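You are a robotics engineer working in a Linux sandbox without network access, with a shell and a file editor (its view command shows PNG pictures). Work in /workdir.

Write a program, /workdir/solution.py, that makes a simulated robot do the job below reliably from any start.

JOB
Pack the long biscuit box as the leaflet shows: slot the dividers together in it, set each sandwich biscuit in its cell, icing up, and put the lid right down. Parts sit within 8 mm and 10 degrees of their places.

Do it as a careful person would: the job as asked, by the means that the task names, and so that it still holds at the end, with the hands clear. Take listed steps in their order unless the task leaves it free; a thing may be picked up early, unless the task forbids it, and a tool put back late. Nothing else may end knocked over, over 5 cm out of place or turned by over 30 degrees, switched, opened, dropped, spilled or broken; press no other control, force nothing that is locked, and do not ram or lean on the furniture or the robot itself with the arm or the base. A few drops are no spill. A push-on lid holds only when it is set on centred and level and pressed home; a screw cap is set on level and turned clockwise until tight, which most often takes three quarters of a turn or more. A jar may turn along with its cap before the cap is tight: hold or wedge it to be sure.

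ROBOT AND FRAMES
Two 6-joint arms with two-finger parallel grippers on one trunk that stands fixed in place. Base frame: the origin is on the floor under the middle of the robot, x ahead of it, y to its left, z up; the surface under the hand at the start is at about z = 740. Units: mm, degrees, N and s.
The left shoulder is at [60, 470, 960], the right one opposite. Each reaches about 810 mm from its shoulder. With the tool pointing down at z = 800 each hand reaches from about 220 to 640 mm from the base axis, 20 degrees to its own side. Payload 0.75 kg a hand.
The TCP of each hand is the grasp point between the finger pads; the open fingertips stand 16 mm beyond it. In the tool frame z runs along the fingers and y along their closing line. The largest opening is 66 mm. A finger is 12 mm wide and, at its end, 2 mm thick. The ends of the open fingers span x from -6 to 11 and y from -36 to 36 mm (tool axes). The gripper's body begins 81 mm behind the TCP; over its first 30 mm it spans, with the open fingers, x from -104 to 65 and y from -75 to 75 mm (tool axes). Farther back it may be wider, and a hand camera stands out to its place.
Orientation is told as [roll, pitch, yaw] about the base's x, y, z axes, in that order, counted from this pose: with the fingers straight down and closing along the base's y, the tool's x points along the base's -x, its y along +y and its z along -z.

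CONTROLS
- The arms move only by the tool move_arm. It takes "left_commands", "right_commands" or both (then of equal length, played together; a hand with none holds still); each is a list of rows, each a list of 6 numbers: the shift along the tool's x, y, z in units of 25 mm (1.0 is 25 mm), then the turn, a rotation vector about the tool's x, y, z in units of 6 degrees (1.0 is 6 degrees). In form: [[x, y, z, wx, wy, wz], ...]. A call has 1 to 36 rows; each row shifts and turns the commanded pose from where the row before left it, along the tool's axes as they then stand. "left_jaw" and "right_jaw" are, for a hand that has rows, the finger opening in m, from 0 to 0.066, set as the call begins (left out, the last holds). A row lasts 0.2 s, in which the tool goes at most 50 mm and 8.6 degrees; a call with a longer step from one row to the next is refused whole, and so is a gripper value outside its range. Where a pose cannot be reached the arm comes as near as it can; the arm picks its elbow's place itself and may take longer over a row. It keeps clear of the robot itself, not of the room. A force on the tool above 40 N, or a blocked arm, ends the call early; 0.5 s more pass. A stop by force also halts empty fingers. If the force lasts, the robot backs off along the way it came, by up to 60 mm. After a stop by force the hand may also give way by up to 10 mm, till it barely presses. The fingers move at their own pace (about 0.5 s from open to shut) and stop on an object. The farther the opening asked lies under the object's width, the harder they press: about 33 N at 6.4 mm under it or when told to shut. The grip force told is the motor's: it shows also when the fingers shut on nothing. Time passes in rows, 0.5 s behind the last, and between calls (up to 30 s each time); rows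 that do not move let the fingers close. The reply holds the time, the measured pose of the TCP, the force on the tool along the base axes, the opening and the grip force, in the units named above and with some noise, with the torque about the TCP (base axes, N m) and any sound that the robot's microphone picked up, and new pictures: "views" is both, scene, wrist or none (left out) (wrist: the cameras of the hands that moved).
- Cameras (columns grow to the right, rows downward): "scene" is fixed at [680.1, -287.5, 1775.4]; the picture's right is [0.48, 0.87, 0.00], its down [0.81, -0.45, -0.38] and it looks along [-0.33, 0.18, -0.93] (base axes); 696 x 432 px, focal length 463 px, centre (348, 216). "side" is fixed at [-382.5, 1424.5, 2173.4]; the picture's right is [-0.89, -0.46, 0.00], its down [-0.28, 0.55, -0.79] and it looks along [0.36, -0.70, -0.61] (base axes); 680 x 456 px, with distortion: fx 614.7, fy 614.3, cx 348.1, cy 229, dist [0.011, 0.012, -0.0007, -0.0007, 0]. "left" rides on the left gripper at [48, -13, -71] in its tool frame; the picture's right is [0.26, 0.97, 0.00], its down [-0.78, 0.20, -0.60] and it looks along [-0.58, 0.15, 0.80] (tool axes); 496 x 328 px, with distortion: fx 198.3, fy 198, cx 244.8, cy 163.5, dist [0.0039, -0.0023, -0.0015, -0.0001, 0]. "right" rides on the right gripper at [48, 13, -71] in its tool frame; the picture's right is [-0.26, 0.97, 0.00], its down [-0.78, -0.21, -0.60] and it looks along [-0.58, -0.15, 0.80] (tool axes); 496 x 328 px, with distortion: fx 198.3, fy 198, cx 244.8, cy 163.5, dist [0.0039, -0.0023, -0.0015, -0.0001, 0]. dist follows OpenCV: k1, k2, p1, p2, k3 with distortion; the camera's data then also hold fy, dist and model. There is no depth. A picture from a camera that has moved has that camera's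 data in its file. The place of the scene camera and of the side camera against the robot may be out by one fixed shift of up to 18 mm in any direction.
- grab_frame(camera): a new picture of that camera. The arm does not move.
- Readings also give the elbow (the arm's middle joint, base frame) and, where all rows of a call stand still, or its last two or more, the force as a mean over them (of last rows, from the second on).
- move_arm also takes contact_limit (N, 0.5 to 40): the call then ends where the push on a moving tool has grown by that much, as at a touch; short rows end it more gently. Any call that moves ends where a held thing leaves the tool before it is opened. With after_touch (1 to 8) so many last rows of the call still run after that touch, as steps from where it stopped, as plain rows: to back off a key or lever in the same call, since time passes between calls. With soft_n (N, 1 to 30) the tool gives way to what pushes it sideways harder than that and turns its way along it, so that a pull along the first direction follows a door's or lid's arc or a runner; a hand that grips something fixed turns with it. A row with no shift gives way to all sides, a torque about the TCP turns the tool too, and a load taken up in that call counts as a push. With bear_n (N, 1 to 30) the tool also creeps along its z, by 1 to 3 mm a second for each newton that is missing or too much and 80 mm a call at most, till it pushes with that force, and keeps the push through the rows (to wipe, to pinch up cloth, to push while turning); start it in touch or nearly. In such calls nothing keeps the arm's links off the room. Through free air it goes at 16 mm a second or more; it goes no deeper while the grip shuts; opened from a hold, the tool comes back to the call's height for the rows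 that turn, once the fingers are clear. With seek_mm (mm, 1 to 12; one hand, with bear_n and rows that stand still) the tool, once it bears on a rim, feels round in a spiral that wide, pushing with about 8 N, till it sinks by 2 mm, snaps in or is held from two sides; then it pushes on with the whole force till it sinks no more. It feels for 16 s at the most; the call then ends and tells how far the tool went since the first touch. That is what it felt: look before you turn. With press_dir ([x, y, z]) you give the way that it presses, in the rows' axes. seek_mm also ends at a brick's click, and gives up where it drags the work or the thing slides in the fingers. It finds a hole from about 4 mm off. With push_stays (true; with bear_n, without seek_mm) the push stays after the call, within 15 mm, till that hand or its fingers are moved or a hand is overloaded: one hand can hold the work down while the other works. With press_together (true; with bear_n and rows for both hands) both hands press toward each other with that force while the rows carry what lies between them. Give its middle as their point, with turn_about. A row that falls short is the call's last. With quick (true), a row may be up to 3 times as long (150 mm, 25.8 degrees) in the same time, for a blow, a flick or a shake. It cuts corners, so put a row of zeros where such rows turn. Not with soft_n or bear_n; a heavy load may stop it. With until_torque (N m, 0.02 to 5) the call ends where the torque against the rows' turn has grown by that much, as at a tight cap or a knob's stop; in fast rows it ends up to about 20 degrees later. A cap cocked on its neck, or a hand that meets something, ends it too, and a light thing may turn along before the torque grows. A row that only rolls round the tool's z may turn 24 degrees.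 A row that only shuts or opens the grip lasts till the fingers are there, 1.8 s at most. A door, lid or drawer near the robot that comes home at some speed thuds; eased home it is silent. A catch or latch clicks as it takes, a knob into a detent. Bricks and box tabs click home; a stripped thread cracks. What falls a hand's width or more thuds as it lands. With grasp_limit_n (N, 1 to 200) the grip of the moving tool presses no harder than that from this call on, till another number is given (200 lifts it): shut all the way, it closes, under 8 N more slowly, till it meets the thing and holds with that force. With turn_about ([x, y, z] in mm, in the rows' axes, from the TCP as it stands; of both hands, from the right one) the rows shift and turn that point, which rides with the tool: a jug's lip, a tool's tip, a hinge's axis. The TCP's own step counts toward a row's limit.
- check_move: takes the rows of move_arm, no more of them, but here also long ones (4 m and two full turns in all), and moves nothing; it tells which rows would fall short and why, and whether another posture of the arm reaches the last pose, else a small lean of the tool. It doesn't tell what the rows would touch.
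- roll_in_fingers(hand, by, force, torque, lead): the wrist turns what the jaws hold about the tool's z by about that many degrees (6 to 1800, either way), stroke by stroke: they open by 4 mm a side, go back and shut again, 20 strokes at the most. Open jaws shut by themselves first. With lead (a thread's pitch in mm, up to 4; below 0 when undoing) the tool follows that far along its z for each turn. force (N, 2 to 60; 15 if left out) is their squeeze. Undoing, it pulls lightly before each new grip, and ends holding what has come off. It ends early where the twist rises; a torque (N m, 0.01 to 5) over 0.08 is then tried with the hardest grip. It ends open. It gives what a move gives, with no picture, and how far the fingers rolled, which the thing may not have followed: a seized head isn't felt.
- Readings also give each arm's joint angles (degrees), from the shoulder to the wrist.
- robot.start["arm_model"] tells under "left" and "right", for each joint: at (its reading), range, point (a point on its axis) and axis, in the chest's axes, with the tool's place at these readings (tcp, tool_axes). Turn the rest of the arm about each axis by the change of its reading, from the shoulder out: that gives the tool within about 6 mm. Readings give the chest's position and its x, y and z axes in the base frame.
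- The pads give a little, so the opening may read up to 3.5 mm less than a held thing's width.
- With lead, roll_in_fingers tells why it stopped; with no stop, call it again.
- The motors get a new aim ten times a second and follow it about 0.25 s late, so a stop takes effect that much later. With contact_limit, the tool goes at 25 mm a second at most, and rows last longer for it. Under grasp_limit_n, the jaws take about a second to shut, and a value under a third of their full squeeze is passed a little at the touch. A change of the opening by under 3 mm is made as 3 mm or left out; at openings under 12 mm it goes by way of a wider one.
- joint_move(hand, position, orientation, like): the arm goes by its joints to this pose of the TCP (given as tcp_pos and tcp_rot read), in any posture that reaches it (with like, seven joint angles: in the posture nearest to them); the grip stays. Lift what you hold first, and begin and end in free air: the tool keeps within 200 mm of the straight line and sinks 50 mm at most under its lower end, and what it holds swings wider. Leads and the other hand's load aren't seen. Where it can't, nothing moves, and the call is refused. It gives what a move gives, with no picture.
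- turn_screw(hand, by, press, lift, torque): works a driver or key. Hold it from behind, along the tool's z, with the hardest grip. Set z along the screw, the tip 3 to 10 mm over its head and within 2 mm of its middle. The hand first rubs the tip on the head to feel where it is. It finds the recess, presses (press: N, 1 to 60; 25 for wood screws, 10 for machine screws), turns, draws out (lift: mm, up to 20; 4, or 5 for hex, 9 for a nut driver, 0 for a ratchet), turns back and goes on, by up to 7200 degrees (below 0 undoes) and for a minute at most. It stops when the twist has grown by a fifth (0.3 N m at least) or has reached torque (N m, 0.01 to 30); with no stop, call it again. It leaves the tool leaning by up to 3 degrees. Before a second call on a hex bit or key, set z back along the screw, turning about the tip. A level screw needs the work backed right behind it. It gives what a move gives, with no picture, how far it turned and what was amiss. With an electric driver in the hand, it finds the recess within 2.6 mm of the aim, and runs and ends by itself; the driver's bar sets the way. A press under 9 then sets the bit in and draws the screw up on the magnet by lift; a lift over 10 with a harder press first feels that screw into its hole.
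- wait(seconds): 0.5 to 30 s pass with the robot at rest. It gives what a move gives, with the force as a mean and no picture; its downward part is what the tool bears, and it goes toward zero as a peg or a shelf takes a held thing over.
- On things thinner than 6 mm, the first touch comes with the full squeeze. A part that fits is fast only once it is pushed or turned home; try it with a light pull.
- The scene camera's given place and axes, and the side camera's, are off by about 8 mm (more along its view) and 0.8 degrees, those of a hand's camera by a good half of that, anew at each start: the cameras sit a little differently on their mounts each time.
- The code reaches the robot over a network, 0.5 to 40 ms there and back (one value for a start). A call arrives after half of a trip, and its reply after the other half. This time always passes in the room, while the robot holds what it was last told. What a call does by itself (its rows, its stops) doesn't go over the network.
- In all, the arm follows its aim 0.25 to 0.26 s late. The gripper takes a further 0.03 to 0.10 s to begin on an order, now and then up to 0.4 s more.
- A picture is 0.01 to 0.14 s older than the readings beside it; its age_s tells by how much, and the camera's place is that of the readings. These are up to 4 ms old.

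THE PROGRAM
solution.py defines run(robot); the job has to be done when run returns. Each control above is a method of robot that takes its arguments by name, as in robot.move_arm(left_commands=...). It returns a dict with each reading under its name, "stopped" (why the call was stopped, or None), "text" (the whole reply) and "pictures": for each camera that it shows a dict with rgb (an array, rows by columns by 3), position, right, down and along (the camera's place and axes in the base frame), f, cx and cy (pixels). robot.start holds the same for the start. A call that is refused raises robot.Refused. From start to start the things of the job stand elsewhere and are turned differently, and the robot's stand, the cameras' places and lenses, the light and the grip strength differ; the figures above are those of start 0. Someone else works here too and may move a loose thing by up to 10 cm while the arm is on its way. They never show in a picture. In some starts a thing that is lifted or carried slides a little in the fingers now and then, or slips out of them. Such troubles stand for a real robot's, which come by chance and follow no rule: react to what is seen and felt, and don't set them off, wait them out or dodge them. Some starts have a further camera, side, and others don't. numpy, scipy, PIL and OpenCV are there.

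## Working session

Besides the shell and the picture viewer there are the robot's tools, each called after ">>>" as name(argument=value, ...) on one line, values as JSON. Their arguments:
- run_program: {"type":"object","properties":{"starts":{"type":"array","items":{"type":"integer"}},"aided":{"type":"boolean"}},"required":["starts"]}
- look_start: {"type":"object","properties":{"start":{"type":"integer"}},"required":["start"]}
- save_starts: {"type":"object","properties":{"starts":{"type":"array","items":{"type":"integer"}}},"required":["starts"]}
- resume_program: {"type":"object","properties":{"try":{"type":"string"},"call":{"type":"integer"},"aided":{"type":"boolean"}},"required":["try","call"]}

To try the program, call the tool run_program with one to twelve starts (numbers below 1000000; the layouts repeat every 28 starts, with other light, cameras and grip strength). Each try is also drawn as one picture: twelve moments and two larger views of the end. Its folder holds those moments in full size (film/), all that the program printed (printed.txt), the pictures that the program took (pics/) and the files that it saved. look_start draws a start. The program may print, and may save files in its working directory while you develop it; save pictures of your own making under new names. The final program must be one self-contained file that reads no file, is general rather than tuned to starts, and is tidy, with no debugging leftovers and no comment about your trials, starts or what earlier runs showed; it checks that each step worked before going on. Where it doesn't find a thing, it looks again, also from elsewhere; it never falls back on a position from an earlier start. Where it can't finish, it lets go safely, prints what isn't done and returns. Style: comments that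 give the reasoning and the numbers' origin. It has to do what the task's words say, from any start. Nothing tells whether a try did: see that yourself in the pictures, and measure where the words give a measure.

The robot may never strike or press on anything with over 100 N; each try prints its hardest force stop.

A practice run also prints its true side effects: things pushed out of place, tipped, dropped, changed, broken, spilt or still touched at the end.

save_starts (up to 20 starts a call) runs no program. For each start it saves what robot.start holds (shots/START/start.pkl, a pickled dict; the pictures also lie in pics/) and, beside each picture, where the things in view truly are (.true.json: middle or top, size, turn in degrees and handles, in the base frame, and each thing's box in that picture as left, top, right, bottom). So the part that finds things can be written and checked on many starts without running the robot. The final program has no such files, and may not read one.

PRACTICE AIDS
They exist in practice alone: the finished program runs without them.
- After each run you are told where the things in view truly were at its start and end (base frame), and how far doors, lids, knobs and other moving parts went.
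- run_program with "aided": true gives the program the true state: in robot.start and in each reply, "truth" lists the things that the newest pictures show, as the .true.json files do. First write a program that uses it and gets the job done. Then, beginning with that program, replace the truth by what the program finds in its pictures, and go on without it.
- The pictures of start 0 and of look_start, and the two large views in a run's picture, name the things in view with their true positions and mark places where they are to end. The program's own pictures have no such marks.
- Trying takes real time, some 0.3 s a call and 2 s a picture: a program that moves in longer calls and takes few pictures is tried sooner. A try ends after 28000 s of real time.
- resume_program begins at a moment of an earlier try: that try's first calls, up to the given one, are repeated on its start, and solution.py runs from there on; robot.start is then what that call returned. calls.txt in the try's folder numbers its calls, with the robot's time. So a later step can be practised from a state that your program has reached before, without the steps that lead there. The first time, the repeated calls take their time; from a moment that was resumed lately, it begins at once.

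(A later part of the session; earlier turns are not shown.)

```bash
cd /workdir && cat src/30_vision.py src/40_hand.py
```

```text
# ---------------------------------------------------------------------------------------------
# Seeing: a thing is located by laying its model's outline on the colour edges in a picture.
# ---------------------------------------------------------------------------------------------


def ramp(value, low, high):
    return np.clip((value - low) / (high - low), 0, 1)


def colour_share(rgb, colour):
    """How surely (0 to 1) each pixel has this colour.

    Log ratios of the channels don't change with shade. In (log R/G, log B/G) the materials lie
    at: pink card (0.45, 0.08), wood (0.3, -0.45), gold floor (0.27, -0.65), white card (0, -0.05),
    mat (-0.28, 0.16), green icing (-0.3, -0.2), lilac icing (0.15, 0.33), rose icing (0.42, 0.15).
    """
    lit = rgb.max(axis=-1)
    if colour == "dark":
        return 1 - ramp(np.log(lit + 4), np.log(35), np.log(130))
    red = np.log((rgb[..., 0] + 4) / (rgb[..., 1] + 4))
    blue = np.log((rgb[..., 2] + 4) / (rgb[..., 1] + 4))
    if colour == "pink":
        return ramp(red + blue, -0.05, 0.4) * ramp(red - blue, -0.05, 0.1)
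    if colour == "rose":
        return ramp(red + 1.5 * blue, -0.05, 0.45) * ramp(red - blue, -0.05, 0.1)
    if colour == "lilac":
        return ramp(blue + 0.6 * red, 0.02, 0.3) * ramp(red - blue, 0.12, -0.04)
    if colour == "green":
        return ramp(-red - 0.25 * blue, -0.03, 0.25) * ramp(blue, 0.08, -0.02)
    if colour == "wood":
        return ramp(blue, -0.12, -0.28) * ramp(red, 0.0, 0.1)
    # White card; its shaded faces pick up some colour from the gold floor or from the mat.
    return (ramp(red - blue, 0.7, 0.3) * ramp(red - blue, -0.35, -0.05) * ramp(red + blue, 0.35, 0.1)
            * ramp(lit, 20, 50))


class View:
    """One picture, its lens, and the pose T of the camera."""

    def __init__(self, picture):
        self.rgb = np.asarray(picture["rgb"], np.float32)
        self.smooth = cv2.GaussianBlur(self.rgb, (0, 0), 0.6)
        self.size = np.array(self.rgb.shape[1::-1])
        self.f = np.array([picture["f"], picture.get("fy", picture["f"])], float)
        self.centre = np.array([picture["cx"], picture["cy"]], float) - 0.5
        self.dist = np.array(picture.get("dist", np.zeros(5)), float)
        axes = np.array([picture["right"], picture["down"], picture["along"]], float).T
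        self.T = pose(picture["position"], Rotation.from_matrix(axes).as_matrix())
        self.hidden = np.zeros(self.rgb.shape[:2], np.float32)
        self.shares = {}

    def bend(self, xy):
        k1, k2, p1, p2, k3 = self.dist
        x, y = xy[..., 0], xy[..., 1]
        r2 = np.minimum(x * x + y * y, 4.0)
        radial = r2 * (k1 + r2 * (k2 + r2 * k3))
        return np.stack([x * radial + 2 * p1 * x * y + p2 * (r2 + 2 * x * x),
                         y * radial + 2 * p2 * x * y + p1 * (r2 + 2 * y * y)], axis=-1)

    def project(self, points):
        """Pixels of points given in the camera's frame; those behind it land far outside."""
        xy = np.clip(points[..., :2] / np.maximum(points[..., 2:], 1.0), -30, 30)
        pixels = (xy + self.bend(xy)) * self.f + self.centre
        return np.where(points[..., 2:] > 1.0, pixels, -9999.0)

    def rays(self, pixels):
        xy = (np.asarray(pixels, float) - self.centre) / self.f
        xy = xy - self.bend(xy)
        return np.concatenate([xy, np.ones_like(xy[..., :1])], axis=-1)

    def pixels(self, points):
        return self.project(apply(inv(self.T), points))

    def on_level(self, pixels, z):
        """Where the rays through these pixels meet the level z."""
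        rays = self.rays(pixels) @ self.T[:3, :3].T
        return self.T[:3, 3] + rays * (z - self.T[2, 3]) / np.minimum(rays[..., 2:], -1e-3)

    def share(self, colour):
        if colour not in self.shares:
            self.shares[colour] = colour_share(self.smooth, colour).astype(np.float32)
        return self.shares[colour]

    def shows(self, pixels, margin=2):
        inside = ((pixels > margin) & (pixels < self.size - 1 - margin)).all(axis=-1)
        return inside & (sample(self.hidden, pixels) < 0.01)


def sample(image, pixels):
    """Bilinear samples of an image at any array of pixels."""
    spots = np.asarray(pixels, np.float32).reshape(-1, 2)
    grid = np.zeros((len(spots) // 1024 + 1, 1024, 2), np.float32)
    grid.reshape(-1, 2)[:len(spots)] = spots
    values = cv2.remap(image, grid, None, cv2.INTER_LINEAR, borderMode=cv2.BORDER_REPLICATE)
    values = values.reshape((-1,) + image.shape[2:])[:len(spots)]
    return values.reshape(np.shape(pixels)[:-1] + image.shape[2:])


def block(x0, x1, y0, y1, z0, z1):
    return np.array(list(itertools.product((x0, x1), (y0, y1), (z0, z1))), float)


class Shape:
    """A union of convex solids of one colour, with points and tangents along its sharp edges.
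    Its trimmings are further solids, which only block the view."""

    def __init__(self, colour, solids, trimmings=(), spacing=3.0):
        self.colour = colour
        self.corners = np.vstack(solids)
        self.planes = [np.unique(ConvexHull(corners).equations.round(5), axis=0) for corners in (*solids, *trimmings)]
        points, tangents = [], []
        for corners in solids:
            hull = ConvexHull(corners)
            for face, others in enumerate(hull.neighbors):
                for k, other in enumerate(others):
                    if face < other and hull.equations[face, :3] @ hull.equations[other, :3] < 0.99:
                        a, b = corners[np.delete(hull.simplices[face], k)]
                        count = max(1, int(norm(b - a) / spacing))
                        points += [a + (b - a) * (i + 0.5) / count for i in range(count)]
                        tangents += [(b - a) / norm(b - a)] * count
        self.points, self.tangents = np.array(points), np.array(tangents)

    def crest(self):
        """The same shape, with only its top edges to be matched."""
        shape, top = copy.copy(self), self.points[:, 2] > self.corners[:, 2].max() - 0.1
        shape.points, shape.tangents = self.points[top], self.tangents[top]
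        return shape

    def depth(self, T, rays):
        """The depth at which each of a camera's rays hits the shape posed at T before it."""
        eye, rays = inv(T)[:3, 3], rays @ T[:3, :3]
        nearest = np.full(len(rays), np.inf)
        for planes in self.planes:
            rate = planes[:, :3] @ rays.T
            rate[np.abs(rate) < 1e-9] = 1e-9
            reach = -(planes[:, :3] @ eye + planes[:, 3])[:, None] / rate
            enters = np.where(rate < 0, reach, -np.inf).max(axis=0)
            leaves = np.where(rate > 0, reach, np.inf).min(axis=0)
            nearest = np.where((enters < leaves) & (enters > 0), np.minimum(enters, nearest), nearest)
        return nearest

    def outline(self, view, T, others=()):
        """Edge points where the shape stands out against another colour in this view.

        T and the poses in others, a list of (shape, pose), are in the camera's frame. Each
        tangent is signed so that normals() points away from the shape.
        """
        keep = view.shows(view.project(apply(T, self.points)))
        points, tangents = self.points[keep], self.tangents[keep]
        pixels, out = normals(view, T, points, tangents)
        depth = apply(T, points)[:, 2]
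        beside = [view.rays(pixels + side * 0.3 * out) for side in (1, -1)]
        own = [self.depth(T, rays) for rays in beside]
        sign = np.where(own[0] > own[1], 1.0, -1.0)
        keep = (np.minimum(*own) > depth - 4) & (np.minimum(*own) < depth + 4) & (np.maximum(*own) > depth + 4)
        points, tangents = points[keep], (tangents * sign[:, None])[keep]
        return self.in_the_clear(view, T, points, tangents, [(self, T), *others])

    def in_the_clear(self, view, T, points, tangents, others):
        """Drops the points that something covers or that lie before the shape's own colour."""
        pixels, out = normals(view, T, points, tangents)
        depth = apply(T, points)[:, 2]
        keep = view.shows(pixels)
        outside, inside = view.rays(pixels + 2.0 * out), view.rays(pixels - 1.0 * out)
        behind, alike = np.full(len(points), np.inf), np.zeros(len(points), bool)
        for shape, U in others:
            hit = shape.depth(U, outside)
            if U is not T:
                keep &= np.minimum(hit, shape.depth(U, inside)) > depth - 3
            alike = np.where(hit < behind, {shape.colour, self.colour} in ({self.colour}, {"pink", "rose"}), alike)
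            behind = np.minimum(hit, behind)
        keep &= ~alike
        return points[keep], tangents[keep]


def normals(view, T, points, tangents):
    pixels = view.project(apply(T, points))
    along = view.project(apply(T, points + 0.2 * tangents)) - pixels
    along /= np.maximum(norm(along), 1e-9)[:, None]
    return pixels, np.stack([along[:, 1], -along[:, 0]], axis=-1)


def find_edges(view, colour, pixels, out, reach):
    """How far along each normal the colour ends (pixels), and how clearly (0 to 1)."""
    t = np.arange(-reach - 3, reach + 3.01, 0.5)
    along = out[:, ::-1] * (-1, 1)
    spots = (pixels[:, None, None] + t[:, None, None] * out[:, None, None]
             + np.array([-1.0, 0.0, 1.0])[:, None] * along[:, None, None])
    share = sample(view.share(colour), spots).mean(axis=2)
    free = view.shows(spots[:, :, 1], 0)
    drop = (share[:, 3:-9] - share[:, 9:-3]) * free[:, 3:-9] * free[:, 9:-3]
    best = (drop * (1 - 0.4 * (t[6:-6] / reach) ** 2)).argmax(axis=1)
    rows = np.arange(len(pixels))
    clear = drop[rows, best]
    # The colour share leans toward the brighter side of an edge; the steepest change of the
    # raw colour nearby doesn't.
    rgb = sample(view.rgb, spots).mean(axis=2)
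    near = rgb[rows[:, None], best[:, None] + np.arange(1, 12)]
    change = near[:, 2:4].mean(axis=1) - near[:, 7:9].mean(axis=1)
    slope = ((near[:, :-2] - near[:, 2:]) * change[:, None]).sum(axis=2)
    peak = slope[:, 1:-1].argmax(axis=1) + 1
    a, b, c = (slope[rows, peak + k] for k in (-1, 0, 1))
    fine = np.clip(0.5 * (a - c) / np.minimum(a - 2 * b + c, -1e-6), -0.7, 0.7)
    return t[best + 6] + 0.5 * (peak - 4 + fine), clear


class Fit:
    """The outcome of fit_outline."""

    def __init__(self, x, information, matched, expected):
        self.x, self.information = x, information
        self.matched, self.share = matched, matched / max(expected, 1)


def fit_outline(view, place, sigma, others=lambda x: [], reaches=(12, 6, 3, 2), start=None):
    """Finds the parameters x that lay the outlines of place(x) on the picture's edges.

    place(x) lists (shape, pose in the camera's frame), and others(x) what else may be in the
    way; x is expected within sigma of zero.
    The search narrows through reaches (pixels), and stray edges are weighted out.
    """
    sigma = np.asarray(sigma, float)
    x = np.zeros(len(sigma)) if start is None else np.array(start, float)
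    information, matched, expected = np.zeros((len(x), len(x))), 0, 0
    for reach in reaches:
        placed = place(x)
        found, expected = [], 0
        for i, (shape, T) in enumerate(placed):
            points, tangents = shape.outline(view, T, others(x) + placed[:i] + placed[i + 1:])
            pixels, out = normals(view, T, points, tangents)
            offset, clear = find_edges(view, shape.colour, pixels, out, reach)
            good = clear > 0.25
            found.append((points[good], out[good], (pixels + offset[:, None] * out)[good], clear[good]))
            expected += len(points)
        trust = np.concatenate([f[3] for f in found])
        if len(trust) < 6:
            return Fit(x, information * 0, 0, expected)

        def misses(v):
            return np.concatenate([((view.project(apply(T, points)) - edge) * out).sum(axis=1)
                                   for (_, T), (points, out, edge, _) in zip(place(v), found)])

        for scale in (reach / 2, reach / 4, reach / 6):
            miss = misses(x)
            J = np.stack([(misses(x + 0.01 * e) - miss) / 0.01 for e in np.eye(len(x))], axis=1)
            # Neighbouring points share their errors, so each counts as if it were 1 px uncertain.
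            weight = trust / (1 + (miss / max(scale, 0.5)) ** 2) ** 2
            information = J.T @ (J * weight[:, None])
            x = x - np.linalg.solve(information + np.diag(sigma ** -2.0),
                                    J.T @ (weight * miss) + x / sigma ** 2)
        matched = int((np.abs(misses(x)) < 1.0).sum())
    return Fit(x, information, matched, expected)


class Contour(Shape):
    """A shape whose outline is given point by point, each with a point inside the shape."""

    def __init__(self, colour, solid, points, tangents, insides):
        super().__init__(colour, [solid], spacing=100.0)
        self.points, self.tangents, self.insides = points, tangents, insides

    def outline(self, view, T, others=()):
        pixels, out = normals(view, T, self.points, self.tangents)
        away = ((pixels - view.project(apply(T, self.insides))) * out).sum(axis=1)
        return self.in_the_clear(view, T, self.points, self.tangents * np.sign(away)[:, None], others)

# ---------------------------------------------------------------------------------------------
# The hand. Its finger was triangulated in the hand's camera at several openings: a wedge with a
# knuckle behind it. y counts outward from half the opening.
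# ---------------------------------------------------------------------------------------------

TIP = 18.7
WEDGE = np.array([(x, y, z) for xs, ys, z in (((-3.4, 6.7), (0.15, 1.35), TIP),
                                              ((-19.9, 16.8), (4.45, 21.9), -30.0))
                  for x in xs for y in ys])
KNUCKLE = np.array([(x, y, z) for x, z in ((14.4, -29.4), (24.3, -42.3), (26.3, -49), (14.8, -66.5),
                                           (-21, -30), (-21, -75)) for y in (5.1, 26.1)])


def on_finger(points, side, opening):
    return (np.asarray(points) + (0, opening / 2, 0)) * (1, side, 1)


def finger(side, opening):
    """The three edges round a fingertip that the hand's camera sees against the background."""
    wedge = on_finger(WEDGE, side, opening)
    points, tangents = [], []
    for a, b, parts in ((0, 4, np.linspace(0.03, 0.6, 16)), (3, 7, np.linspace(0.03, 0.5, 16)),
                        (0, 2, np.linspace(0.25, 0.75, 4))):
        points += [wedge[a] + (wedge[b] - wedge[a]) * part for part in parts]
        tangents += [(wedge[b] - wedge[a]) / norm(wedge[b] - wedge[a])] * len(parts)
    return Contour("dark", wedge, np.array(points), np.array(tangents), wedge.mean(axis=0))


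def hide_fingers(view, mount, opening):
    """Marks the pixels that the hand's own fingers cover."""
    mask = np.zeros(view.rgb.shape[:2], np.uint8)
    for piece, side in itertools.product((WEDGE, KNUCKLE), (1, -1)):
        corners = apply(inv(mount), on_finger(piece, side, opening))
        corners[:, 2] = np.maximum(corners[:, 2], 3.0)
        cv2.fillConvexPoly(mask, cv2.convexHull((view.project(corners) * 8).astype(np.int32)), 1, shift=3)
    view.hidden = cv2.dilate(mask, np.ones((3, 3), np.uint8)).astype(np.float32)


def find_mount(view, nominal, opening):
    """The camera's true pose in the tool's frame, from where the fingers show; None if they don't.

    The mount is out by some 4 mm and half a degree, so the search starts from several places.
    """
    view.hidden[:] = 0
    fingers = [finger(side, opening) for side in (1, -1)]
    fits = [fit_outline(view, lambda x: [(f, inv(nominal @ step(x))) for f in fingers],
                        [4, 4, 5, 0.4, 0.4, 0.4], reaches=(12, 8, 4, 2, 2), start=start + (0, 0, 0, 0))
            for start in ((0, 0), (5, 0), (-5, 0), (0, 5), (0, -5))]
    best = max(fits, key=lambda fit: fit.matched)
    return (nominal @ step(best.x), best.share)
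```

```bash
cd /workdir && cat src/50_things.py src/60_control.py
```

```text
# ---------------------------------------------------------------------------------------------
# The things, as measured in the hands' cameras. Each has its origin under its middle, with z up,
# y along the box and x toward the box's back.
# ---------------------------------------------------------------------------------------------

RIM, FLOOR = 34.4, 3.6
CARD_HEIGHT = 26.0
PITCH = 52.0
LID_HEIGHT = 18.5
BISCUIT_HEIGHT = 20.5
MAT, TRAY = TABLE + 6, TABLE + 4


def frame(half_width, half_length, breadth, bottom, inner_bottom, top):
    """Four mitred walls."""
    corners = [(1, 1), (1, -1), (-1, -1), (-1, 1)]
    return [np.array([(sx * (half_width - inward), sy * (half_length - inward), z)
                      for sx, sy in (corners[i], corners[i - 1])
                      for inward, z in ((0, bottom), (0, top), (breadth, inner_bottom), (breadth, top))])
            for i in range(4)]


def ring(half_width, half_length):
    return [(sx * half_width, sy * half_length) for sx, sy in ((1, 1), (1, -1), (-1, -1), (-1, 1), (1, 1))]


class Kind:
    """What one sort of thing looks like, and the turn (period) that leaves it the same.

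    For search(), its colour shows at the heights levels along the lines on, and not along the
    lines off.
    """

    def __init__(self, name, shape, period, levels, on, off):
        self.name, self.shape, self.period = name, shape, period
        self.levels, self.on, self.off = levels, on, off
        self.radius = norm(shape.corners[:, :2]).max()


def biscuit_kind(name, colour, period, radius):
    """A biscuit is known by its icing, whose radius is given over the angle from the back."""
    angles = np.arange(-177.5, 180, 5)
    rim = np.c_[np.cos(np.radians(angles)), np.sin(np.radians(angles)), 0 * angles] * radius(angles)[:, None]
    tangents = np.roll(rim, -1, axis=0) - np.roll(rim, 1, axis=0)
    tangents /= norm(tangents)[:, None]
    top = np.array([0, 0, BISCUIT_HEIGHT])
    # The baked part stands out by 1.3 mm round the icing.
    body = np.vstack([1.07 * rim[::6], 1.07 * rim[::6] + top])
    shape = Contour(colour, body, rim + top, tangents, rim + top + np.cross((0, 0, 1), tangents))
    loop = np.vstack([rim, rim[:1]])[:, :2]
    return Kind(name, shape, period, [BISCUIT_HEIGHT], [0.4 * loop, 0.75 * loop], [1.35 * loop])


BOX = Kind("box", Shape("pink", frame(53.5, 131.5, 2.5, 0, FLOOR, RIM)), 180, [RIM - 2, RIM - 16],
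           [ring(52, 130)], [ring(42, 120), ring(62, 140)])
RIBBON = [block(-57, 57, -8, 8, LID_HEIGHT, LID_HEIGHT + 1), block(-19, 19, -25, 25, LID_HEIGHT, LID_HEIGHT + 15)]
LID = Kind("lid", Shape("pink", frame(57, 135, 2, 0, 0, LID_HEIGHT)
                        + frame(57, 135, 10.3, LID_HEIGHT - 1.5, LID_HEIGHT - 1.5, LID_HEIGHT), RIBBON),
           180, [LID_HEIGHT], [ring(52, 130)], [ring(36, 114), ring(68, 146)])
ZIGZAG = np.array([(-50, 127), (0, 127), (0, -127), (50, -127)])
LONG = Kind("long divider", Shape("card", [block(-1, 1, -128, 128, 0, CARD_HEIGHT),
                                           block(-50, 0, 126, 128, 0, CARD_HEIGHT),
                                           block(0, 50, -128, -126, 0, CARD_HEIGHT)]),
            180, [CARD_HEIGHT - 2, CARD_HEIGHT - 12], [ZIGZAG], [ZIGZAG + 9, ZIGZAG - 9])
SHORT = Kind("short divider", Shape("card", [block(-50, 50, -1, 1, 0, CARD_HEIGHT)]),
             180, [CARD_HEIGHT - 2, CARD_HEIGHT - 12], [[(-48, 0), (48, 0)]],
             [[(-48, 9), (48, 9)], [(-48, -9), (48, -9)], [(57, 0), (90, 0)], [(-57, 0), (-90, 0)]])
HEART = biscuit_kind("heart", "rose", 360, lambda a: np.interp(
    np.abs(a), np.arange(0, 181, 10), [10.0, 12.0, 16.2, 18.9, 20.5, 21.1, 20.6, 19.4, 17.9, 16.3, 14.8,
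                                       13.7, 13.05, 12.8, 12.8, 13.2, 13.9, 15.2, 16.8]))
FLOWER = biscuit_kind("flower", "green", 60, lambda a: 14.65 + 3.55 * np.abs(np.sin(np.radians(3 * a))) ** 1.4)
ROUND = biscuit_kind("round biscuit", "lilac", 30, lambda a: 17.4 + 0.33 * np.cos(np.radians(12 * a)))
BISCUITS = HEART, FLOWER, ROUND


def breadth(kind, tool):
    """The width of a thing along the closing line of a tool pose on it."""
    return np.ptp(apply(inv(tool), kind.shape.corners)[:, 1])


class Thing:
    """A thing at the pose T, whose height may be out by level_doubt. Once packed, it has a seat."""

    def __init__(self, kind, T, level_doubt=0.5):
        self.kind, self.T, self.level_doubt, self.seat = kind, T, level_doubt, None


def facing(kind, T, yaw):
    """Of the poses in which a thing looks just as at T, the one turned nearest to yaw."""
    return T @ turn("z", yaw + wrap(yaw_of(T) - yaw, kind.period) - yaw_of(T))


def search(view, kind, base, middle, radius, grid=2.0):
    """Likely poses of a kind of thing that stands on the level base, the best first.

    The picture is laid flat at each of the kind's levels. Only over the thing's footprint does
    its colour show at all of them, and that map is matched with the footprint at every turn.
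    """
    half = int((kind.radius + 45) / grid)
    steps = np.arange(-2 * (half + int(radius / grid)), 2 * (half + int(radius / grid)) + 1) * grid / 2
    x, y = np.meshgrid(middle[0] + steps, middle[1] + steps, indexing="ij")
    pixels = [view.pixels(np.stack([x, y, 0 * x + base + z], axis=-1)) for z in kind.levels]
    seen = np.all([view.shows(p) for p in pixels], axis=0).astype(np.float32)
    colour = np.min([sample(view.share(kind.shape.colour), p) for p in pixels], axis=0) * seen
    slack = 3 if kind.radius < 30 else 5
    maps = cv2.dilate(colour, np.ones((slack, slack), np.uint8))[::2, ::2], colour[::2, ::2]
    seen = np.ascontiguousarray(seen[::2, ::2])
    yaws = np.arange(0, kind.period, min(np.degrees(4.0 / kind.radius), 10)) - kind.period / 2
    best, best_yaw = -1.0, 0.0
    for yaw in yaws:
        means = []
        for lines, image in zip((kind.on, kind.off), maps):
            stencil = np.zeros((2 * half + 1, 2 * half + 1), np.float32)
            cv2.polylines(stencil, [np.round((np.array(line) @ turn("z", yaw)[:2, :2].T / grid + half)[:, ::-1])
                                    .astype(np.int32) for line in lines], False, 1.0)
            total, visible = (cv2.matchTemplate(np.ascontiguousarray(m), stencil / stencil.sum(), cv2.TM_CCORR)
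                              for m in (image * seen, seen))
            # A thing that is partly out of sight is judged by the part that shows.
            means.append(total / np.maximum(visible, 0.6))
        score = means[0] - 1.5 * means[1]
        best, best_yaw = np.maximum(best, score), np.where(score > best, yaw, best_yaw)
    peaks = np.argwhere((best == cv2.dilate(best, np.ones((21, 21), np.uint8))) & (best > 0.15))
    found = [(best[i, j], flat(x[2 * (i + half), 0], y[0, 2 * (j + half)], base, best_yaw[i, j])) for i, j in peaks]
    return sorted(found, key=lambda f: -f[0])

# ---------------------------------------------------------------------------------------------
# Moving and looking with one arm.
# ---------------------------------------------------------------------------------------------

FULL_STRETCH = 604.0
JOINT_RANGE = np.array([(-175, 175), (-104, 70), (2, 178), (-175, 175), (-105, 126), (-175, 175)])
PARK = {"left": flat(300, 420, 960, 0) @ DOWN, "right": flat(320, -440, 960, 0) @ DOWN}
# The robot keeps knuckles and camera off its own bench, which check_move puts at x = 171.
BENCH_EDGE, BENCH_TOP = 176.0, 865.0
HAND_CORNERS = [(x, y, -30) for x in (-25, 25) for y in (-59, 59)] + [(65, -20, -81), (65, 20, -81)]
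# Friction lets each joint trail its aim by about this much, either way, and the arm sags. At the
# shoulder both grow with the reach; these are the values at 480 mm.
TRAIL = np.array([0.2, 0.72, 0.4, 0.12, 0.12, 0.28])
SAG = np.array([0.0, -1.0, -0.4, 0.0, -0.1, 0.0])
LEAST_STEP = np.array([0.05, 0.1, 0.1, 0.15, 0.15, 0.15])
# The true joint angles differ from the read ones by a fixed part and a part that varies with the
# posture (standard deviations, degrees).
FIXED_ERROR = np.array([0.7, 0.7, 0.7, 3.0, 3.0, 3.0])
VARYING_ERROR = np.array([0.15, 0.3, 0.3, 0.6, 0.6, 0.6])


class Trouble(Exception):
    """A step didn't work."""


def between(side, A, B, part):
    """A pose on the way from A to B. The wrist goes straight, so it stays within reach, and the
    hand turns the way round that the last joint allows."""
    wrists, yaws, leans = [], [], []
    for T in (A, B):
        q = joints(side, T)
        wrists.append(T[:3, 3] - WRIST_TO_TCP * T[:3, 2])
        yaws.append(q[0] - q[5] + wrap(yaw_of(T @ DOWN) - q[0] + q[5]))
        leans.append(unstep(turn("z", -yaws[-1]) @ T @ DOWN) * (0, 0, 0, 1, 1, 1))
    wrist, yaw, lean, height = ((1 - part) * a + part * b for a, b in (wrists, yaws, leans, (A[2, 3], B[2, 3])))
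    T = turn("z", yaw) @ step(lean) @ DOWN
    T[:3, 3] = *(wrist + WRIST_TO_TCP * T[:3, 2])[:2], height
    return T


class Hand:
    """One arm. Poses given to it and told by it are true ones, as far as it has learnt them."""

    def __init__(self, robot, side):
        self.robot, self.side = robot, side
        self.fixed, self.offset, self.spread = None, np.zeros(6), np.diag(FIXED_ERROR ** 2)
        self.sag = SAG
        self.mount = self.seen_at = self.view = None
        self.held = self.grip = self.width = self.source = None
        # Rows count from the commanded pose, which no reading tells; this move makes it known.
        self.note(robot.joint_move(hand=side, position=PARK[side][:3, 3].tolist(), orientation=[0, 0, 0],
                                   like=robot.start[side + "_joint angles"]))
        self.aim = joints(side, PARK[side])

    def note(self, reply):
        self.reply = reply
        angles = Rotation.from_euler("xyz", reply[self.side + "_tcp_rot"], degrees=True)
        self.read = pose(reply[self.side + "_tcp_pos"], angles.as_matrix()) @ DOWN
        self.q = joints(self.side, self.read)
        self.opening = reply[self.side + "_opening"]

    @property
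    def T(self):
        return forward(self.side, self.q + self.offset)

    def reaches(self, T, margin=0.0):
        q, corners = joints(self.side, T), apply(T, HAND_CORNERS)
        return (stretch(self.side, T) < FULL_STRETCH - margin and q[4] > 5
                and ((corners[:, 0] > BENCH_EDGE + margin) | (corners[:, 2] > BENCH_TOP + margin)).all()
                and (np.abs(q - JOINT_RANGE.mean(axis=1)) < np.ptp(JOINT_RANGE, axis=1) / 2 - 2 - margin).all())

    def load(self, T):
        return np.array([1, apart(T, pose(SHOULDER[self.side])) / 480, 1, 1, 1, 1])

    def idle(self):
        """The aim at which the arm rests where it is."""
        return self.q + self.load(self.read) * self.sag

    def play(self, aims, jaw=None, **options):
        """Sends a row for each of these joint aims. Tells whether they all ran."""
        rows = []
        for a, b in zip([self.aim] + aims, aims):
            whole = unstep(inv(forward(self.side, a)) @ forward(self.side, b))
            parts = np.linspace(0, 1, int(max(norm(whole[:3]) / 48, norm(whole[3:]) / 8)) + 2)
            poses = [forward(self.side, a + part * (b - a)) for part in parts]
            rows += [(unstep(inv(A) @ B) / (25, 25, 25, 6, 6, 6)).tolist() for A, B in zip(poses, poses[1:])]
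        if jaw is not None:
            options[self.side + "_jaw"] = jaw / 1000
        for first in range(0, len(rows), 36):
            self.note(self.robot.move_arm(**{self.side + "_commands": rows[first:first + 36]}, **options))
            if self.reply["stopped"]:
                # The robot then aims to stay where it has got to.
                self.aim = self.idle()
                return False
        self.aim = aims[-1]
        return True

    def move(self, *goals, pace=30.0, touching=False, jaw=None):
        """Goes through the goals at up to pace mm a row, each joint aimed ahead by its trail."""
        path, A = [], self.T
        for B in goals:
            if not self.reaches(B):
                raise Trouble(f"the {self.side} arm can't reach {B[:3, 3].round()}")
            probe = [between(self.side, A, B, part) for part in np.linspace(0, 1, 13)]
            moves = np.array([unstep(inv(a) @ b) for a, b in zip(probe, probe[1:])])
            rows = 12 * max(norm(moves[:, :3]).max() / pace, norm(moves[:, 3:]).max() / min(pace / 4, 6.0))
            parts = np.linspace(0, 1, int(rows) + 2)[1:]
            if B is goals[-1]:
                # A joint that is eased to rest ends the same way behind its aim each time.
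                parts = np.r_[parts[:-1], 1 - parts[0] * np.array([0.4, 0.12, 0.0])]
            path += [between(self.side, A, B, part) for part in parts]
            A = B
        track = np.array([self.q] + [joints(self.side, T) - self.offset for T in path])
        ways = np.zeros_like(track)
        for j in range(6):
            # Between its turning points a joint goes one way. One that has next to no way to go is
            # aimed at the middle of its play, where it stays put.
            steps = np.diff(track[:, j])
            turns = np.r_[0, np.flatnonzero(steps[1:] * steps[:-1] <= 0) + 1, len(steps)]
            for a, b in zip(turns, turns[1:]):
                if abs(track[b, j] - track[a, j]) > LEAST_STEP[j]:
                    ways[a + 1:b + 1, j] = np.sign(steps[a])
        done = self.play([q + self.load(T) * (self.sag + way * TRAIL) for q, way, T in zip(track[1:], ways[1:], path)], jaw)
        if done and not touching:
            # Each move ends with a millimetre or so of chance error, so only part of a miss is learnt.
            self.sag = np.clip(self.sag + 0.3 * (track[-1] - self.q), SAG - 1, SAG + 1)
            done = norm(self.T[:3, 3] - A[:3, 3]) < 15
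        return done

    def settle(self, T, within, points=((0, 0, TIP),), tries=6):
        """Comes down on T again and again, till some points of the tool rest close enough to their places.

        A small step alone would stick or overshoot; a run-up from above repeats to half a millimetre.
        """
        for _ in range(tries):
            miss = apply(self.T, points) - apply(T, points)
            if norm(miss[:, :2]).max() < within and np.abs(miss[:, 2]).max() < 2 * within + 0.3:
                break
            self.move(shift(z=5) @ T, T, pace=2.5)

    def relax(self):
        """Aims each joint within its friction of where it is, so that the arm presses on nothing."""
        play = 0.7 * self.load(self.read) * TRAIL
        self.play([np.clip(self.aim, self.idle() - play, self.idle() + play)])

    def wait(self, seconds):
        self.note(self.robot.wait(seconds=seconds))

    def set_jaw(self, opening, **options):
        self.play([self.aim] * 2, opening, **options)

    def shut(self, force):
        """Shuts the fingers, and waits till they have come to rest."""
        for _ in range(4):
            before = self.opening
            self.set_jaw(0.0, grasp_limit_n=force)
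            if abs(self.opening - before) < 0.5:
                break

    def holds(self):
        return self.opening > 0.5 * self.width

    def strain(self, T):
        """How awkward a pose is: near full stretch, near the end of the roll, or with the wrist
        straight, where its two rolls work against each other."""
        if not self.reaches(T, 7):
            return np.inf
        q = joints(self.side, T)
        return ((max(stretch(self.side, T) - 545, 0) / 25) ** 2 + (q[5] / 130) ** 4 + (q[3] / 70) ** 2
                + (max(30 - q[4], 0) / 10) ** 2)

    def look(self):
        """A new picture. What was learnt of the arm's error in another posture fades."""
        self.play([self.aim], views="wrist")
        view = self.view = View(self.reply["pictures"][self.side])
        if self.mount is None:
            mount, share = find_mount(view, inv(self.read) @ view.T, self.opening)
            if share < 0.7:
                return None
            self.mount = mount
        if self.seen_at is not None:
            keep = np.exp(-norm(self.q - self.seen_at) / 30)
            if self.fixed is not None:
                self.offset = self.fixed + keep * (self.offset - self.fixed)
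                self.spread = keep ** 2 * self.spread[:6, :6]
            self.spread[:6, :6] += np.diag(2 * (1 - keep ** 2) * VARYING_ERROR ** 2 + 0.03 ** 2)
        self.seen_at = self.q
        view.T = self.T @ self.mount
        hide_fingers(view, self.mount, self.opening)
        return view

    def locate(self, thing, T, others, doubt, least):
        """Measures, in the last picture, a thing that stands about at T, and the arm's own error
        with it. doubt tells how far its x, y, z and yaw may be out; None goes on from the last
        measurement of a thing that has stayed put. Tells whether the least share of it showed."""
        prior = self.spread if doubt is None else block_diag(self.spread[:6, :6], np.diag(doubt) ** 2)
        root = np.linalg.cholesky(prior)
        # Close up, the box's own walls may not fix its place along them; the dividers' tops do.
        cards = [other for other in others if thing.kind is BOX and other.seat is not None and other.kind in (LONG, SHORT)]
        matched = [(thing.kind.shape, thing.T)] + [(card.kind.shape.crest(), card.T) for card in cards]
        passive = [(other.kind.shape, other.T) for other in others if other not in cards]

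        def seen(v, shapes):
            x = root @ v
            U = inv(forward(self.side, self.q + self.offset + x[:6]) @ self.mount) @ T @ flat(*x[6:]) @ inv(thing.T)
            return [(shape, U @ place) for shape, place in shapes]

        def covers(v):
            return seen(v, passive) + ([(self.held.kind.shape, inv(self.mount) @ self.grip)] if self.held else [])

        reaches = (20, 14, 9, 5, 3, 2) if thing.kind.radius > 30 and (doubt is None or doubt[0] > 5) else (14, 9, 5, 3, 2)
        fit = fit_outline(self.view, lambda v: seen(v, matched), np.ones(10), covers, reaches)
        if fit.share < least or fit.matched < 25:
            return False
        x = root @ fit.x
        self.spread = root @ np.linalg.inv(np.eye(10) + fit.information) @ root.T
        self.offset = self.offset + x[:6]
        self.view.T = self.T @ self.mount
        thing.T = T @ flat(*x[6:])
        return True

    def locate_held(self, others, doubt):
        """Measures, in the last picture, how the held thing sits in the fingers. doubt is the play
        that a grip leaves it; in case it has slid, a much wider play is tried as well."""
        covers = [(other.kind.shape, inv(self.view.T) @ other.T) for other in others]
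        kind = self.held.kind
        # A biscuit is soft: it shows as narrow as the opening, and a little longer for that.
        narrow = min(self.opening / breadth(kind, inv(self.grip)), 1) if kind in BISCUITS else 1
        squash = about(self.grip[:3, 3] * (1, 0, 1), np.diag([narrow ** -0.3, narrow, 1, 1]))

        def grip(x):
            return about((0, 0, TIP), step(x)) @ self.grip

        near, far = (fit_outline(self.view, lambda x: [(kind.shape, inv(self.mount) @ squash @ grip(x))],
                                 np.multiply(doubt, wider), lambda x: covers, reaches)
                     for wider, reaches in ((1, (12, 8, 5, 3, 2)), (4, (30, 24, 18, 12, 8, 5, 3, 2))))
        fit = far if far.share > near.share + 0.15 else near
        if fit.share < 0.5 or fit.matched < 15:
            return False
        self.grip = grip(fit.x)
        self.held.T = self.T @ self.grip
        return True
```

```bash
cd /workdir && cat src/70_table.py
```

```text
# ---------------------------------------------------------------------------------------------
# Finding things, taking them and carrying them.
# ---------------------------------------------------------------------------------------------

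# Spots to look at in a search. A picture from 300 mm covers some 200 mm ahead and 500 mm across.
SPOTS = {"left": [(x, y) for x in (450, 300, 600) for y in (190, -50, 420)],
         "right": [(x, y) for x in (420, 560, 280) for y in (-130, -430, 50)]}
# Nothing of the job stands higher than the box, so all is carried over this level.
CLEAR = TABLE + RIM + 14
OPEN = 66.0


def pinch(x, y, z, yaw, lean):
    """A tool pose whose pads, 4 mm above their tips, meet at a point. A lean about the closing
    line draws the wrist back to the camera's side and leaves the pads upright."""
    return flat(x, y, z, yaw) @ turn("y", -lean) @ DOWN @ shift(-1.7, 0, 4 - TIP)


def easiest(hand, options, *stations):
    """Of (cost, tool pose on a thing) options, the one that is easiest at all the thing's stations."""
    costs = [cost + max(hand.strain(S @ G) for S in stations) for cost, G in options]
    return min(costs), options[int(np.argmin(costs))][1]


def cheapest(plans):
    return min(plans, key=lambda plan: plan[0])


def over(thing, T, margin=0.0):
    """Whether T lies over the footprint of the box or of the lid."""
    return (np.abs((inv(thing.T) @ T)[:2, 3]) < np.array([57, 135]) + margin).all()


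class Table:
    """What is known of the things on the table, and the two hands that work there."""

    def __init__(self, robot):
        self.hands = self.right, self.left = Hand(robot, "right"), Hand(robot, "left")
        self.things, self.lost, self.searches = [], {}, 0
        self.box = self.front = self.spots = None

    def packed(self):
        return [thing for thing in self.things if thing.seat is not None]

    def loose(self, kind):
        return [thing for thing in self.things if thing.kind is kind and thing.seat is None]

    def holder(self):
        return next((hand for hand in self.hands if hand.held), None)

    def around(self, thing):
        """The things that may cover this one in a picture."""
        return [other for other in self.things if other not in (thing, self.left.held, self.right.held)
                and apart(other.T, thing.T) < other.kind.radius + thing.kind.radius + 40]

    def forget(self, thing):
        """The next search for this kind of thing begins where this one has got lost."""
        self.things.remove(thing)
        self.lost[thing.kind] = thing.T[:2, 3]

    def carry(self, hand, *goals, **how):
        """Moves, and makes sure that the arm got through and still holds what it held."""
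        done = hand.move(*goals, **how)
        stop = hand.reply["stopped"] or "it is held back"
        if hand.held:
            thing = hand.held
            thing.T = hand.T @ hand.grip
            if not done:
                hand.wait(1.5)
            if not hand.holds():
                hand.held = None
                self.forget(thing)
                raise Trouble(f"the {thing.kind.name} has slipped out of the fingers")
        if not done:
            raise Trouble(f"the {hand.side} arm has stopped short: {stop}")

    def rise(self, hand):
        """Lifts the fingertips, and what they hold, straight up over everything."""
        for attempt in range(3):
            low = apply(hand.T, (0, 0, TIP))[2]
            if hand.held:
                low = min(low, apply(hand.T @ hand.grip, hand.held.kind.shape.corners)[:, 2].min())
            if low < CLEAR - 5:
                if attempt:
                    # So far behind its aim, the arm isn't aimed where it is thought to be.
                    hand.aim = hand.idle()
                self.carry(hand, shift(z=CLEAR - low) @ hand.T, pace=8, touching=True)

    def park(self, hand):
        if apart(hand.T, PARK[hand.side]) > 30:
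            self.rise(hand)
            self.carry(hand, PARK[hand.side], pace=45)

    def travel(self, hand, T):
        """Goes to T over everything, with the other hand out of the way. Empty fingers open wide."""
        self.park(self.left if hand is self.right else self.right)
        self.rise(hand)
        self.carry(hand, T, pace=25 if hand.held else 45, jaw=None if hand.held else OPEN)

    def overlook(self, hand, point, distance=300.0, yaw=0.0):
        """Shows a point to the hand's camera, 18 degrees off the fingers' line, where they hide nothing."""
        ray = np.array([-np.sin(np.radians(18)), 0, np.cos(np.radians(18))])
        options = []
        for turned, lean in itertools.product(range(-90, 91, 15), range(-10, 50, 5)):
            T = turn("z", yaw + turned) @ turn("y", -lean) @ DOWN @ pose((-48, 0, 71) - distance * ray)
            options.append(((turned / 45) ** 2 + (lean / 20) ** 2, T))
        cost, T = easiest(hand, options, pose(point))
        if np.isfinite(cost):
            self.travel(hand, pose(point) @ T)
            return hand.look()

    def taken(self, kind, T, sought=None):
        """Whether a thing of this kind is already known at T."""
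        return any(other.kind is kind and other is not sought and apart(other.T, T) < 20 for other in self.things)

    def candidates(self, view, kind, base, middle, radius, sought=None):
        """search(), without the places of the other things that are known."""
        found = []
        for score, T in search(view, kind, base, middle, radius):
            # Box and lid are both pink frames, but only the lid has a white ribbon across it.
            ribbon = sample(view.share("card"), view.pixels(apply(T, [(x, 0, LID_HEIGHT) for x in range(-40, 41, 5)])))
            mistaken = kind in (BOX, LID) and (ribbon.mean() > 0.6) != (kind is LID)
            if score > 0.5 and not mistaken and not self.taken(kind, T, sought):
                found.append(T)
        return found

    def spot(self, hand, kind, base, middle, most=1, level_doubt=0.5):
        """Adds the things of a kind that the hand's last picture shows well to those known."""
        found = []
        for T in self.candidates(hand.view, kind, base, middle, 200)[:most + 3]:
            thing = Thing(kind, facing(kind, T, self.front or 0), level_doubt)
            if (len(found) < most and hand.view.shows(hand.view.pixels(apply(T, kind.shape.points))).mean() > 0.7
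                    and hand.locate(thing, thing.T, self.around(thing), (25, 25, level_doubt, 10), 0.72)
                    and not self.taken(thing.kind, thing.T)):
                self.things.append(thing)
                found.append(thing)
        return found

    def find(self, hand, kind, base, near, most=1):
        """The loose things of a kind, or the one that has got lost, which may lie at any height.
        Looks near a point from three sides, and then all over the table, till such a thing shows."""
        found, bases, level_doubt = self.loose(kind), [base], 0.5
        if kind in self.lost:
            near, found, bases, level_doubt = self.lost.pop(kind), [], [base, TABLE + RIM - 10], 8.0
            hand = self.left if near[1] > 0 else self.right
        spots = sorted(SPOTS[hand.side], key=lambda spot: norm(np.array(spot) - near))
        # No two searches in a row look from the same side.
        self.searches += not found
        for spot, yaw in [(near, 0), (near, 55), (near, -55)] + [(spot, 0) for spot in spots]:
            if not found and self.overlook(hand, (*spot, TABLE), yaw=yaw + 20 * (self.searches % 3 - 1)):
                for base in bases:
                    found = found or self.spot(hand, kind, base, spot, most, level_doubt)
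        if not found:
            raise Trouble(f"no {kind.name} is to be seen")
        return found

    def see(self, hand, thing):
        """Measures a thing in the hand's last picture: where it was, or else somewhere near."""
        before, doubt = thing.T, (15, 15, thing.level_doubt, 10)
        # Seen edge on, little more of a divider shows than its top.
        found = hand.locate(thing, before, self.around(thing), doubt, 0.4 if thing.kind is SHORT else 0.5)
        if not found:
            for T in self.candidates(hand.view, thing.kind, before[2, 3], before[:2, 3], thing.kind.radius, thing)[:3]:
                found = found or hand.locate(thing, facing(thing.kind, T, yaw_of(before)), self.around(thing), doubt, 0.65)
        if found and thing is self.box:
            for part in self.packed():
                part.T = thing.T @ inv(before) @ part.T
        return found

    def see_box(self, hand):
        """Looks for the box from farther off, and from more than one side if need be."""
        near = self.box.T[:2, 3]
        for offset, yaw in (((0, 0), 0), ((0, 0), 45), ((0, 0), -45), ((70, 0), 0), ((-70, 0), 0)):
            if self.overlook(hand, (*(near + offset), TABLE), 280, yaw) and self.see(hand, self.box):
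                return
        raise Trouble("the box isn't to be seen")

    def calibrate(self, hand, near):
        """Learns an arm's fixed error from views of the box, which is level and of known size."""
        self.things.clear()
        box, views = self.find(hand, BOX, TABLE, near)[0], 0
        for y, distance, yaw in ((0, 230, 0), (60, 200, -45), (-60, 200, 45), (0, 280, 20), (0, 260, -20)):
            if views < 3 and self.overlook(hand, apply(box.T, (0, y, RIM)), distance, yaw):
                views += hand.locate(box, box.T, [], None, 0.55)
        if views < 2:
            raise Trouble(f"the box doesn't show clearly to the {hand.side} camera")
        hand.fixed = hand.offset
        return box

    def get_bearings(self):
        """Calibrates both arms. An error at the waist can't be told from the place of the box, so
        the two waists are turned till both arms agree on that place."""
        right = self.calibrate(self.right, SPOTS["right"][0])
        left = self.box = self.calibrate(self.left, right.T[:2, 3])
        levers = [np.cross((0, 0, 1), box.T[:3, 3] - SHOULDER[side])[:2] for box, side in ((left, "left"), (right, "right"))]
        turns = np.degrees(np.linalg.solve(np.c_[levers[0], -levers[1]], (right.T - left.T)[:2, 3]))
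        if np.abs(turns).max() < 3:
            for hand, angle in zip((self.left, self.right), turns):
                hand.fixed = hand.offset = hand.offset + (angle, 0, 0, 0, 0, 0)
            self.box.T = about(SHOULDER["left"], turn("z", turns[0])) @ left.T

    def approach(self, hand, thing, grip, opening):
        """Brings the fingers, at this opening, to a pose on a thing that is measured just before."""
        first = thing.T
        for _ in range(3):
            before = thing.T
            self.travel(hand, shift(z=32) @ before @ grip)
            if not (hand.look() and self.see(hand, thing)):
                if thing is self.box:
                    self.see_box(hand)
                else:
                    self.forget(thing)
                raise Trouble(f"the {thing.kind.name} isn't where it was")
            if apart(before, thing.T) < 8 and abs(wrap(yaw_of(before) - yaw_of(thing.T))) < 8:
                break
        if apart(first, thing.T) > 40:
            raise Trouble(f"the {thing.kind.name} has been moved")
        T = thing.T @ grip
        self.carry(hand, shift(z=16) @ T, pace=5, jaw=opening)
        hand.settle(shift(z=16) @ T, 1.0)
        self.carry(hand, T, pace=3, touching=True)
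        if hand.T[2, 3] > T[2, 3] + 5:
            raise Trouble(f"the fingers don't get down to the {thing.kind.name}")
        hand.settle(T, 1.5, tries=2)

    def take(self, hand, thing, grip, opening, widths, force=200.0):
        """Grips a thing and lifts it. The fingers must stop between the two widths."""
        self.approach(hand, thing, grip, opening)
        hand.shut(force)
        if not widths[0] < hand.opening < widths[1]:
            hand.set_jaw(opening)
            raise Trouble(f"the fingers have missed the {thing.kind.name}")
        hand.held, hand.grip, hand.width, hand.source = thing, inv(grip), hand.opening, thing.T
        self.rise(hand)

    def put(self, hand, *places, **how):
        """Carries the held thing through these poses in the box's frame."""
        self.carry(hand, *(self.box.T @ place @ inv(hand.grip) for place in places), **how)

    def steady(self, hand, place, within):
        """settle() for the held thing's outermost points, at a pose in the box's frame."""
        hand.settle(self.box.T @ place @ inv(hand.grip), within, apply(hand.grip, hand.held.kind.shape.corners))

    def inspect(self, hand, doubt, box=True):
        """Measures the held thing and the box in one picture; gives the one's pose in the other."""
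        if not (hand.look() and hand.locate_held(self.around(hand.held), doubt)):
            raise Trouble(f"the {hand.held.kind.name} doesn't show in the fingers")
        if box and not self.see(hand, self.box):
            self.see_box(hand)
            raise Trouble("the box isn't where it was")
        hand.held.T = hand.T @ hand.grip
        return inv(self.box.T) @ hand.held.T

    def offer(self, hand, place, doubt):
        """Brings the held thing to a pose over the box, and measures both from there."""
        for _ in range(4):
            self.travel(hand, self.box.T @ place @ inv(hand.grip))
            if norm(unstep(inv(place) @ self.inspect(hand, doubt))) < 7:
                return
        raise Trouble("the box doesn't stay put")

    def let_go(self, hand, opening, rest):
        """Opens the fingers and draws them out. The thing is taken to have come to rest at rest."""
        # An arm that still pressed would spring forward as the grip opens.
        hand.relax()
        hand.set_jaw(opening)
        hand.held.T, hand.held = rest, None
        self.rise(hand)

    def set_down(self, hand, rest, doubt):
        """Sets the held thing down at a pose in the open."""
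        self.travel(hand, shift(z=max(CLEAR - rest[2, 3], 14)) @ rest @ inv(hand.grip))
        if hand.look():
            hand.locate_held([], doubt)
        self.carry(hand, shift(z=0.5) @ rest @ inv(hand.grip), pace=4, touching=True)
        self.let_go(hand, min(hand.width + 20, OPEN), rest)

    def measure(self, hand, part):
        """The pose in the box's frame, tilted or not, of a packed part that lies in its seat or
        somewhat above it; None if it doesn't show so in the hand's last picture."""
        box = inv(hand.view.T) @ self.box.T
        covers = [(other.kind.shape, inv(hand.view.T) @ other.T) for other in self.around(part)]
        guesses = [part.seat, shift(z=10) @ part.seat]
        if part.kind is SHORT:
            guesses += [part.seat @ turn("z", angle) for angle in (-12, 12)]
        fits = [fit_outline(hand.view, lambda x: [(part.kind.shape, box @ guess @ step(x))],
                            (3, 3, 2, 2, 2, 5), lambda x: covers, (9, 5, 3, 2)) for guess in guesses]
        # The seat is the likeliest, so another guess has to fit clearly better.
        best = int(np.argmax([fit.share - 0.1 * (i > 0) for i, fit in enumerate(fits)]))
        return guesses[best] @ step(fits[best].x) if fits[best].share > 0.5 and fits[best].matched > 15 else None

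    def clearing(self):
        """Spots of bare table before the box. Each hand looks, as glare and shadow move with it."""
        x, y = np.meshgrid(np.arange(140, 520, 2.0), np.arange(-180, 180, 2.0), indexing="ij")
        bare = np.zeros(x.shape, bool)
        for hand in self.hands:
            view = self.overlook(hand, (self.box.T[0, 3] - 110, 0, TABLE), 280)
            if view:
                pixels = view.pixels(np.stack([x, y, 0 * x + TABLE], axis=-1))
                wood = view.shows(pixels) & (sample(view.share("wood"), pixels) > 0.5)
                lit = sample(view.smooth, pixels).max(axis=-1)
                # The floor beyond the edge is brown too, but lies in the dark.
                bare |= wood & (lit > 0.5 * np.percentile(np.r_[lit[wood], 0], 80))
        room = 2 * cv2.distanceTransform(np.pad(cv2.medianBlur(bare.astype(np.uint8), 5), 1), cv2.DIST_L2, 5)[1:-1, 1:-1]
        return np.stack([x, y, room], axis=-1)[::5, ::5][room[::5, ::5] > 20]
```

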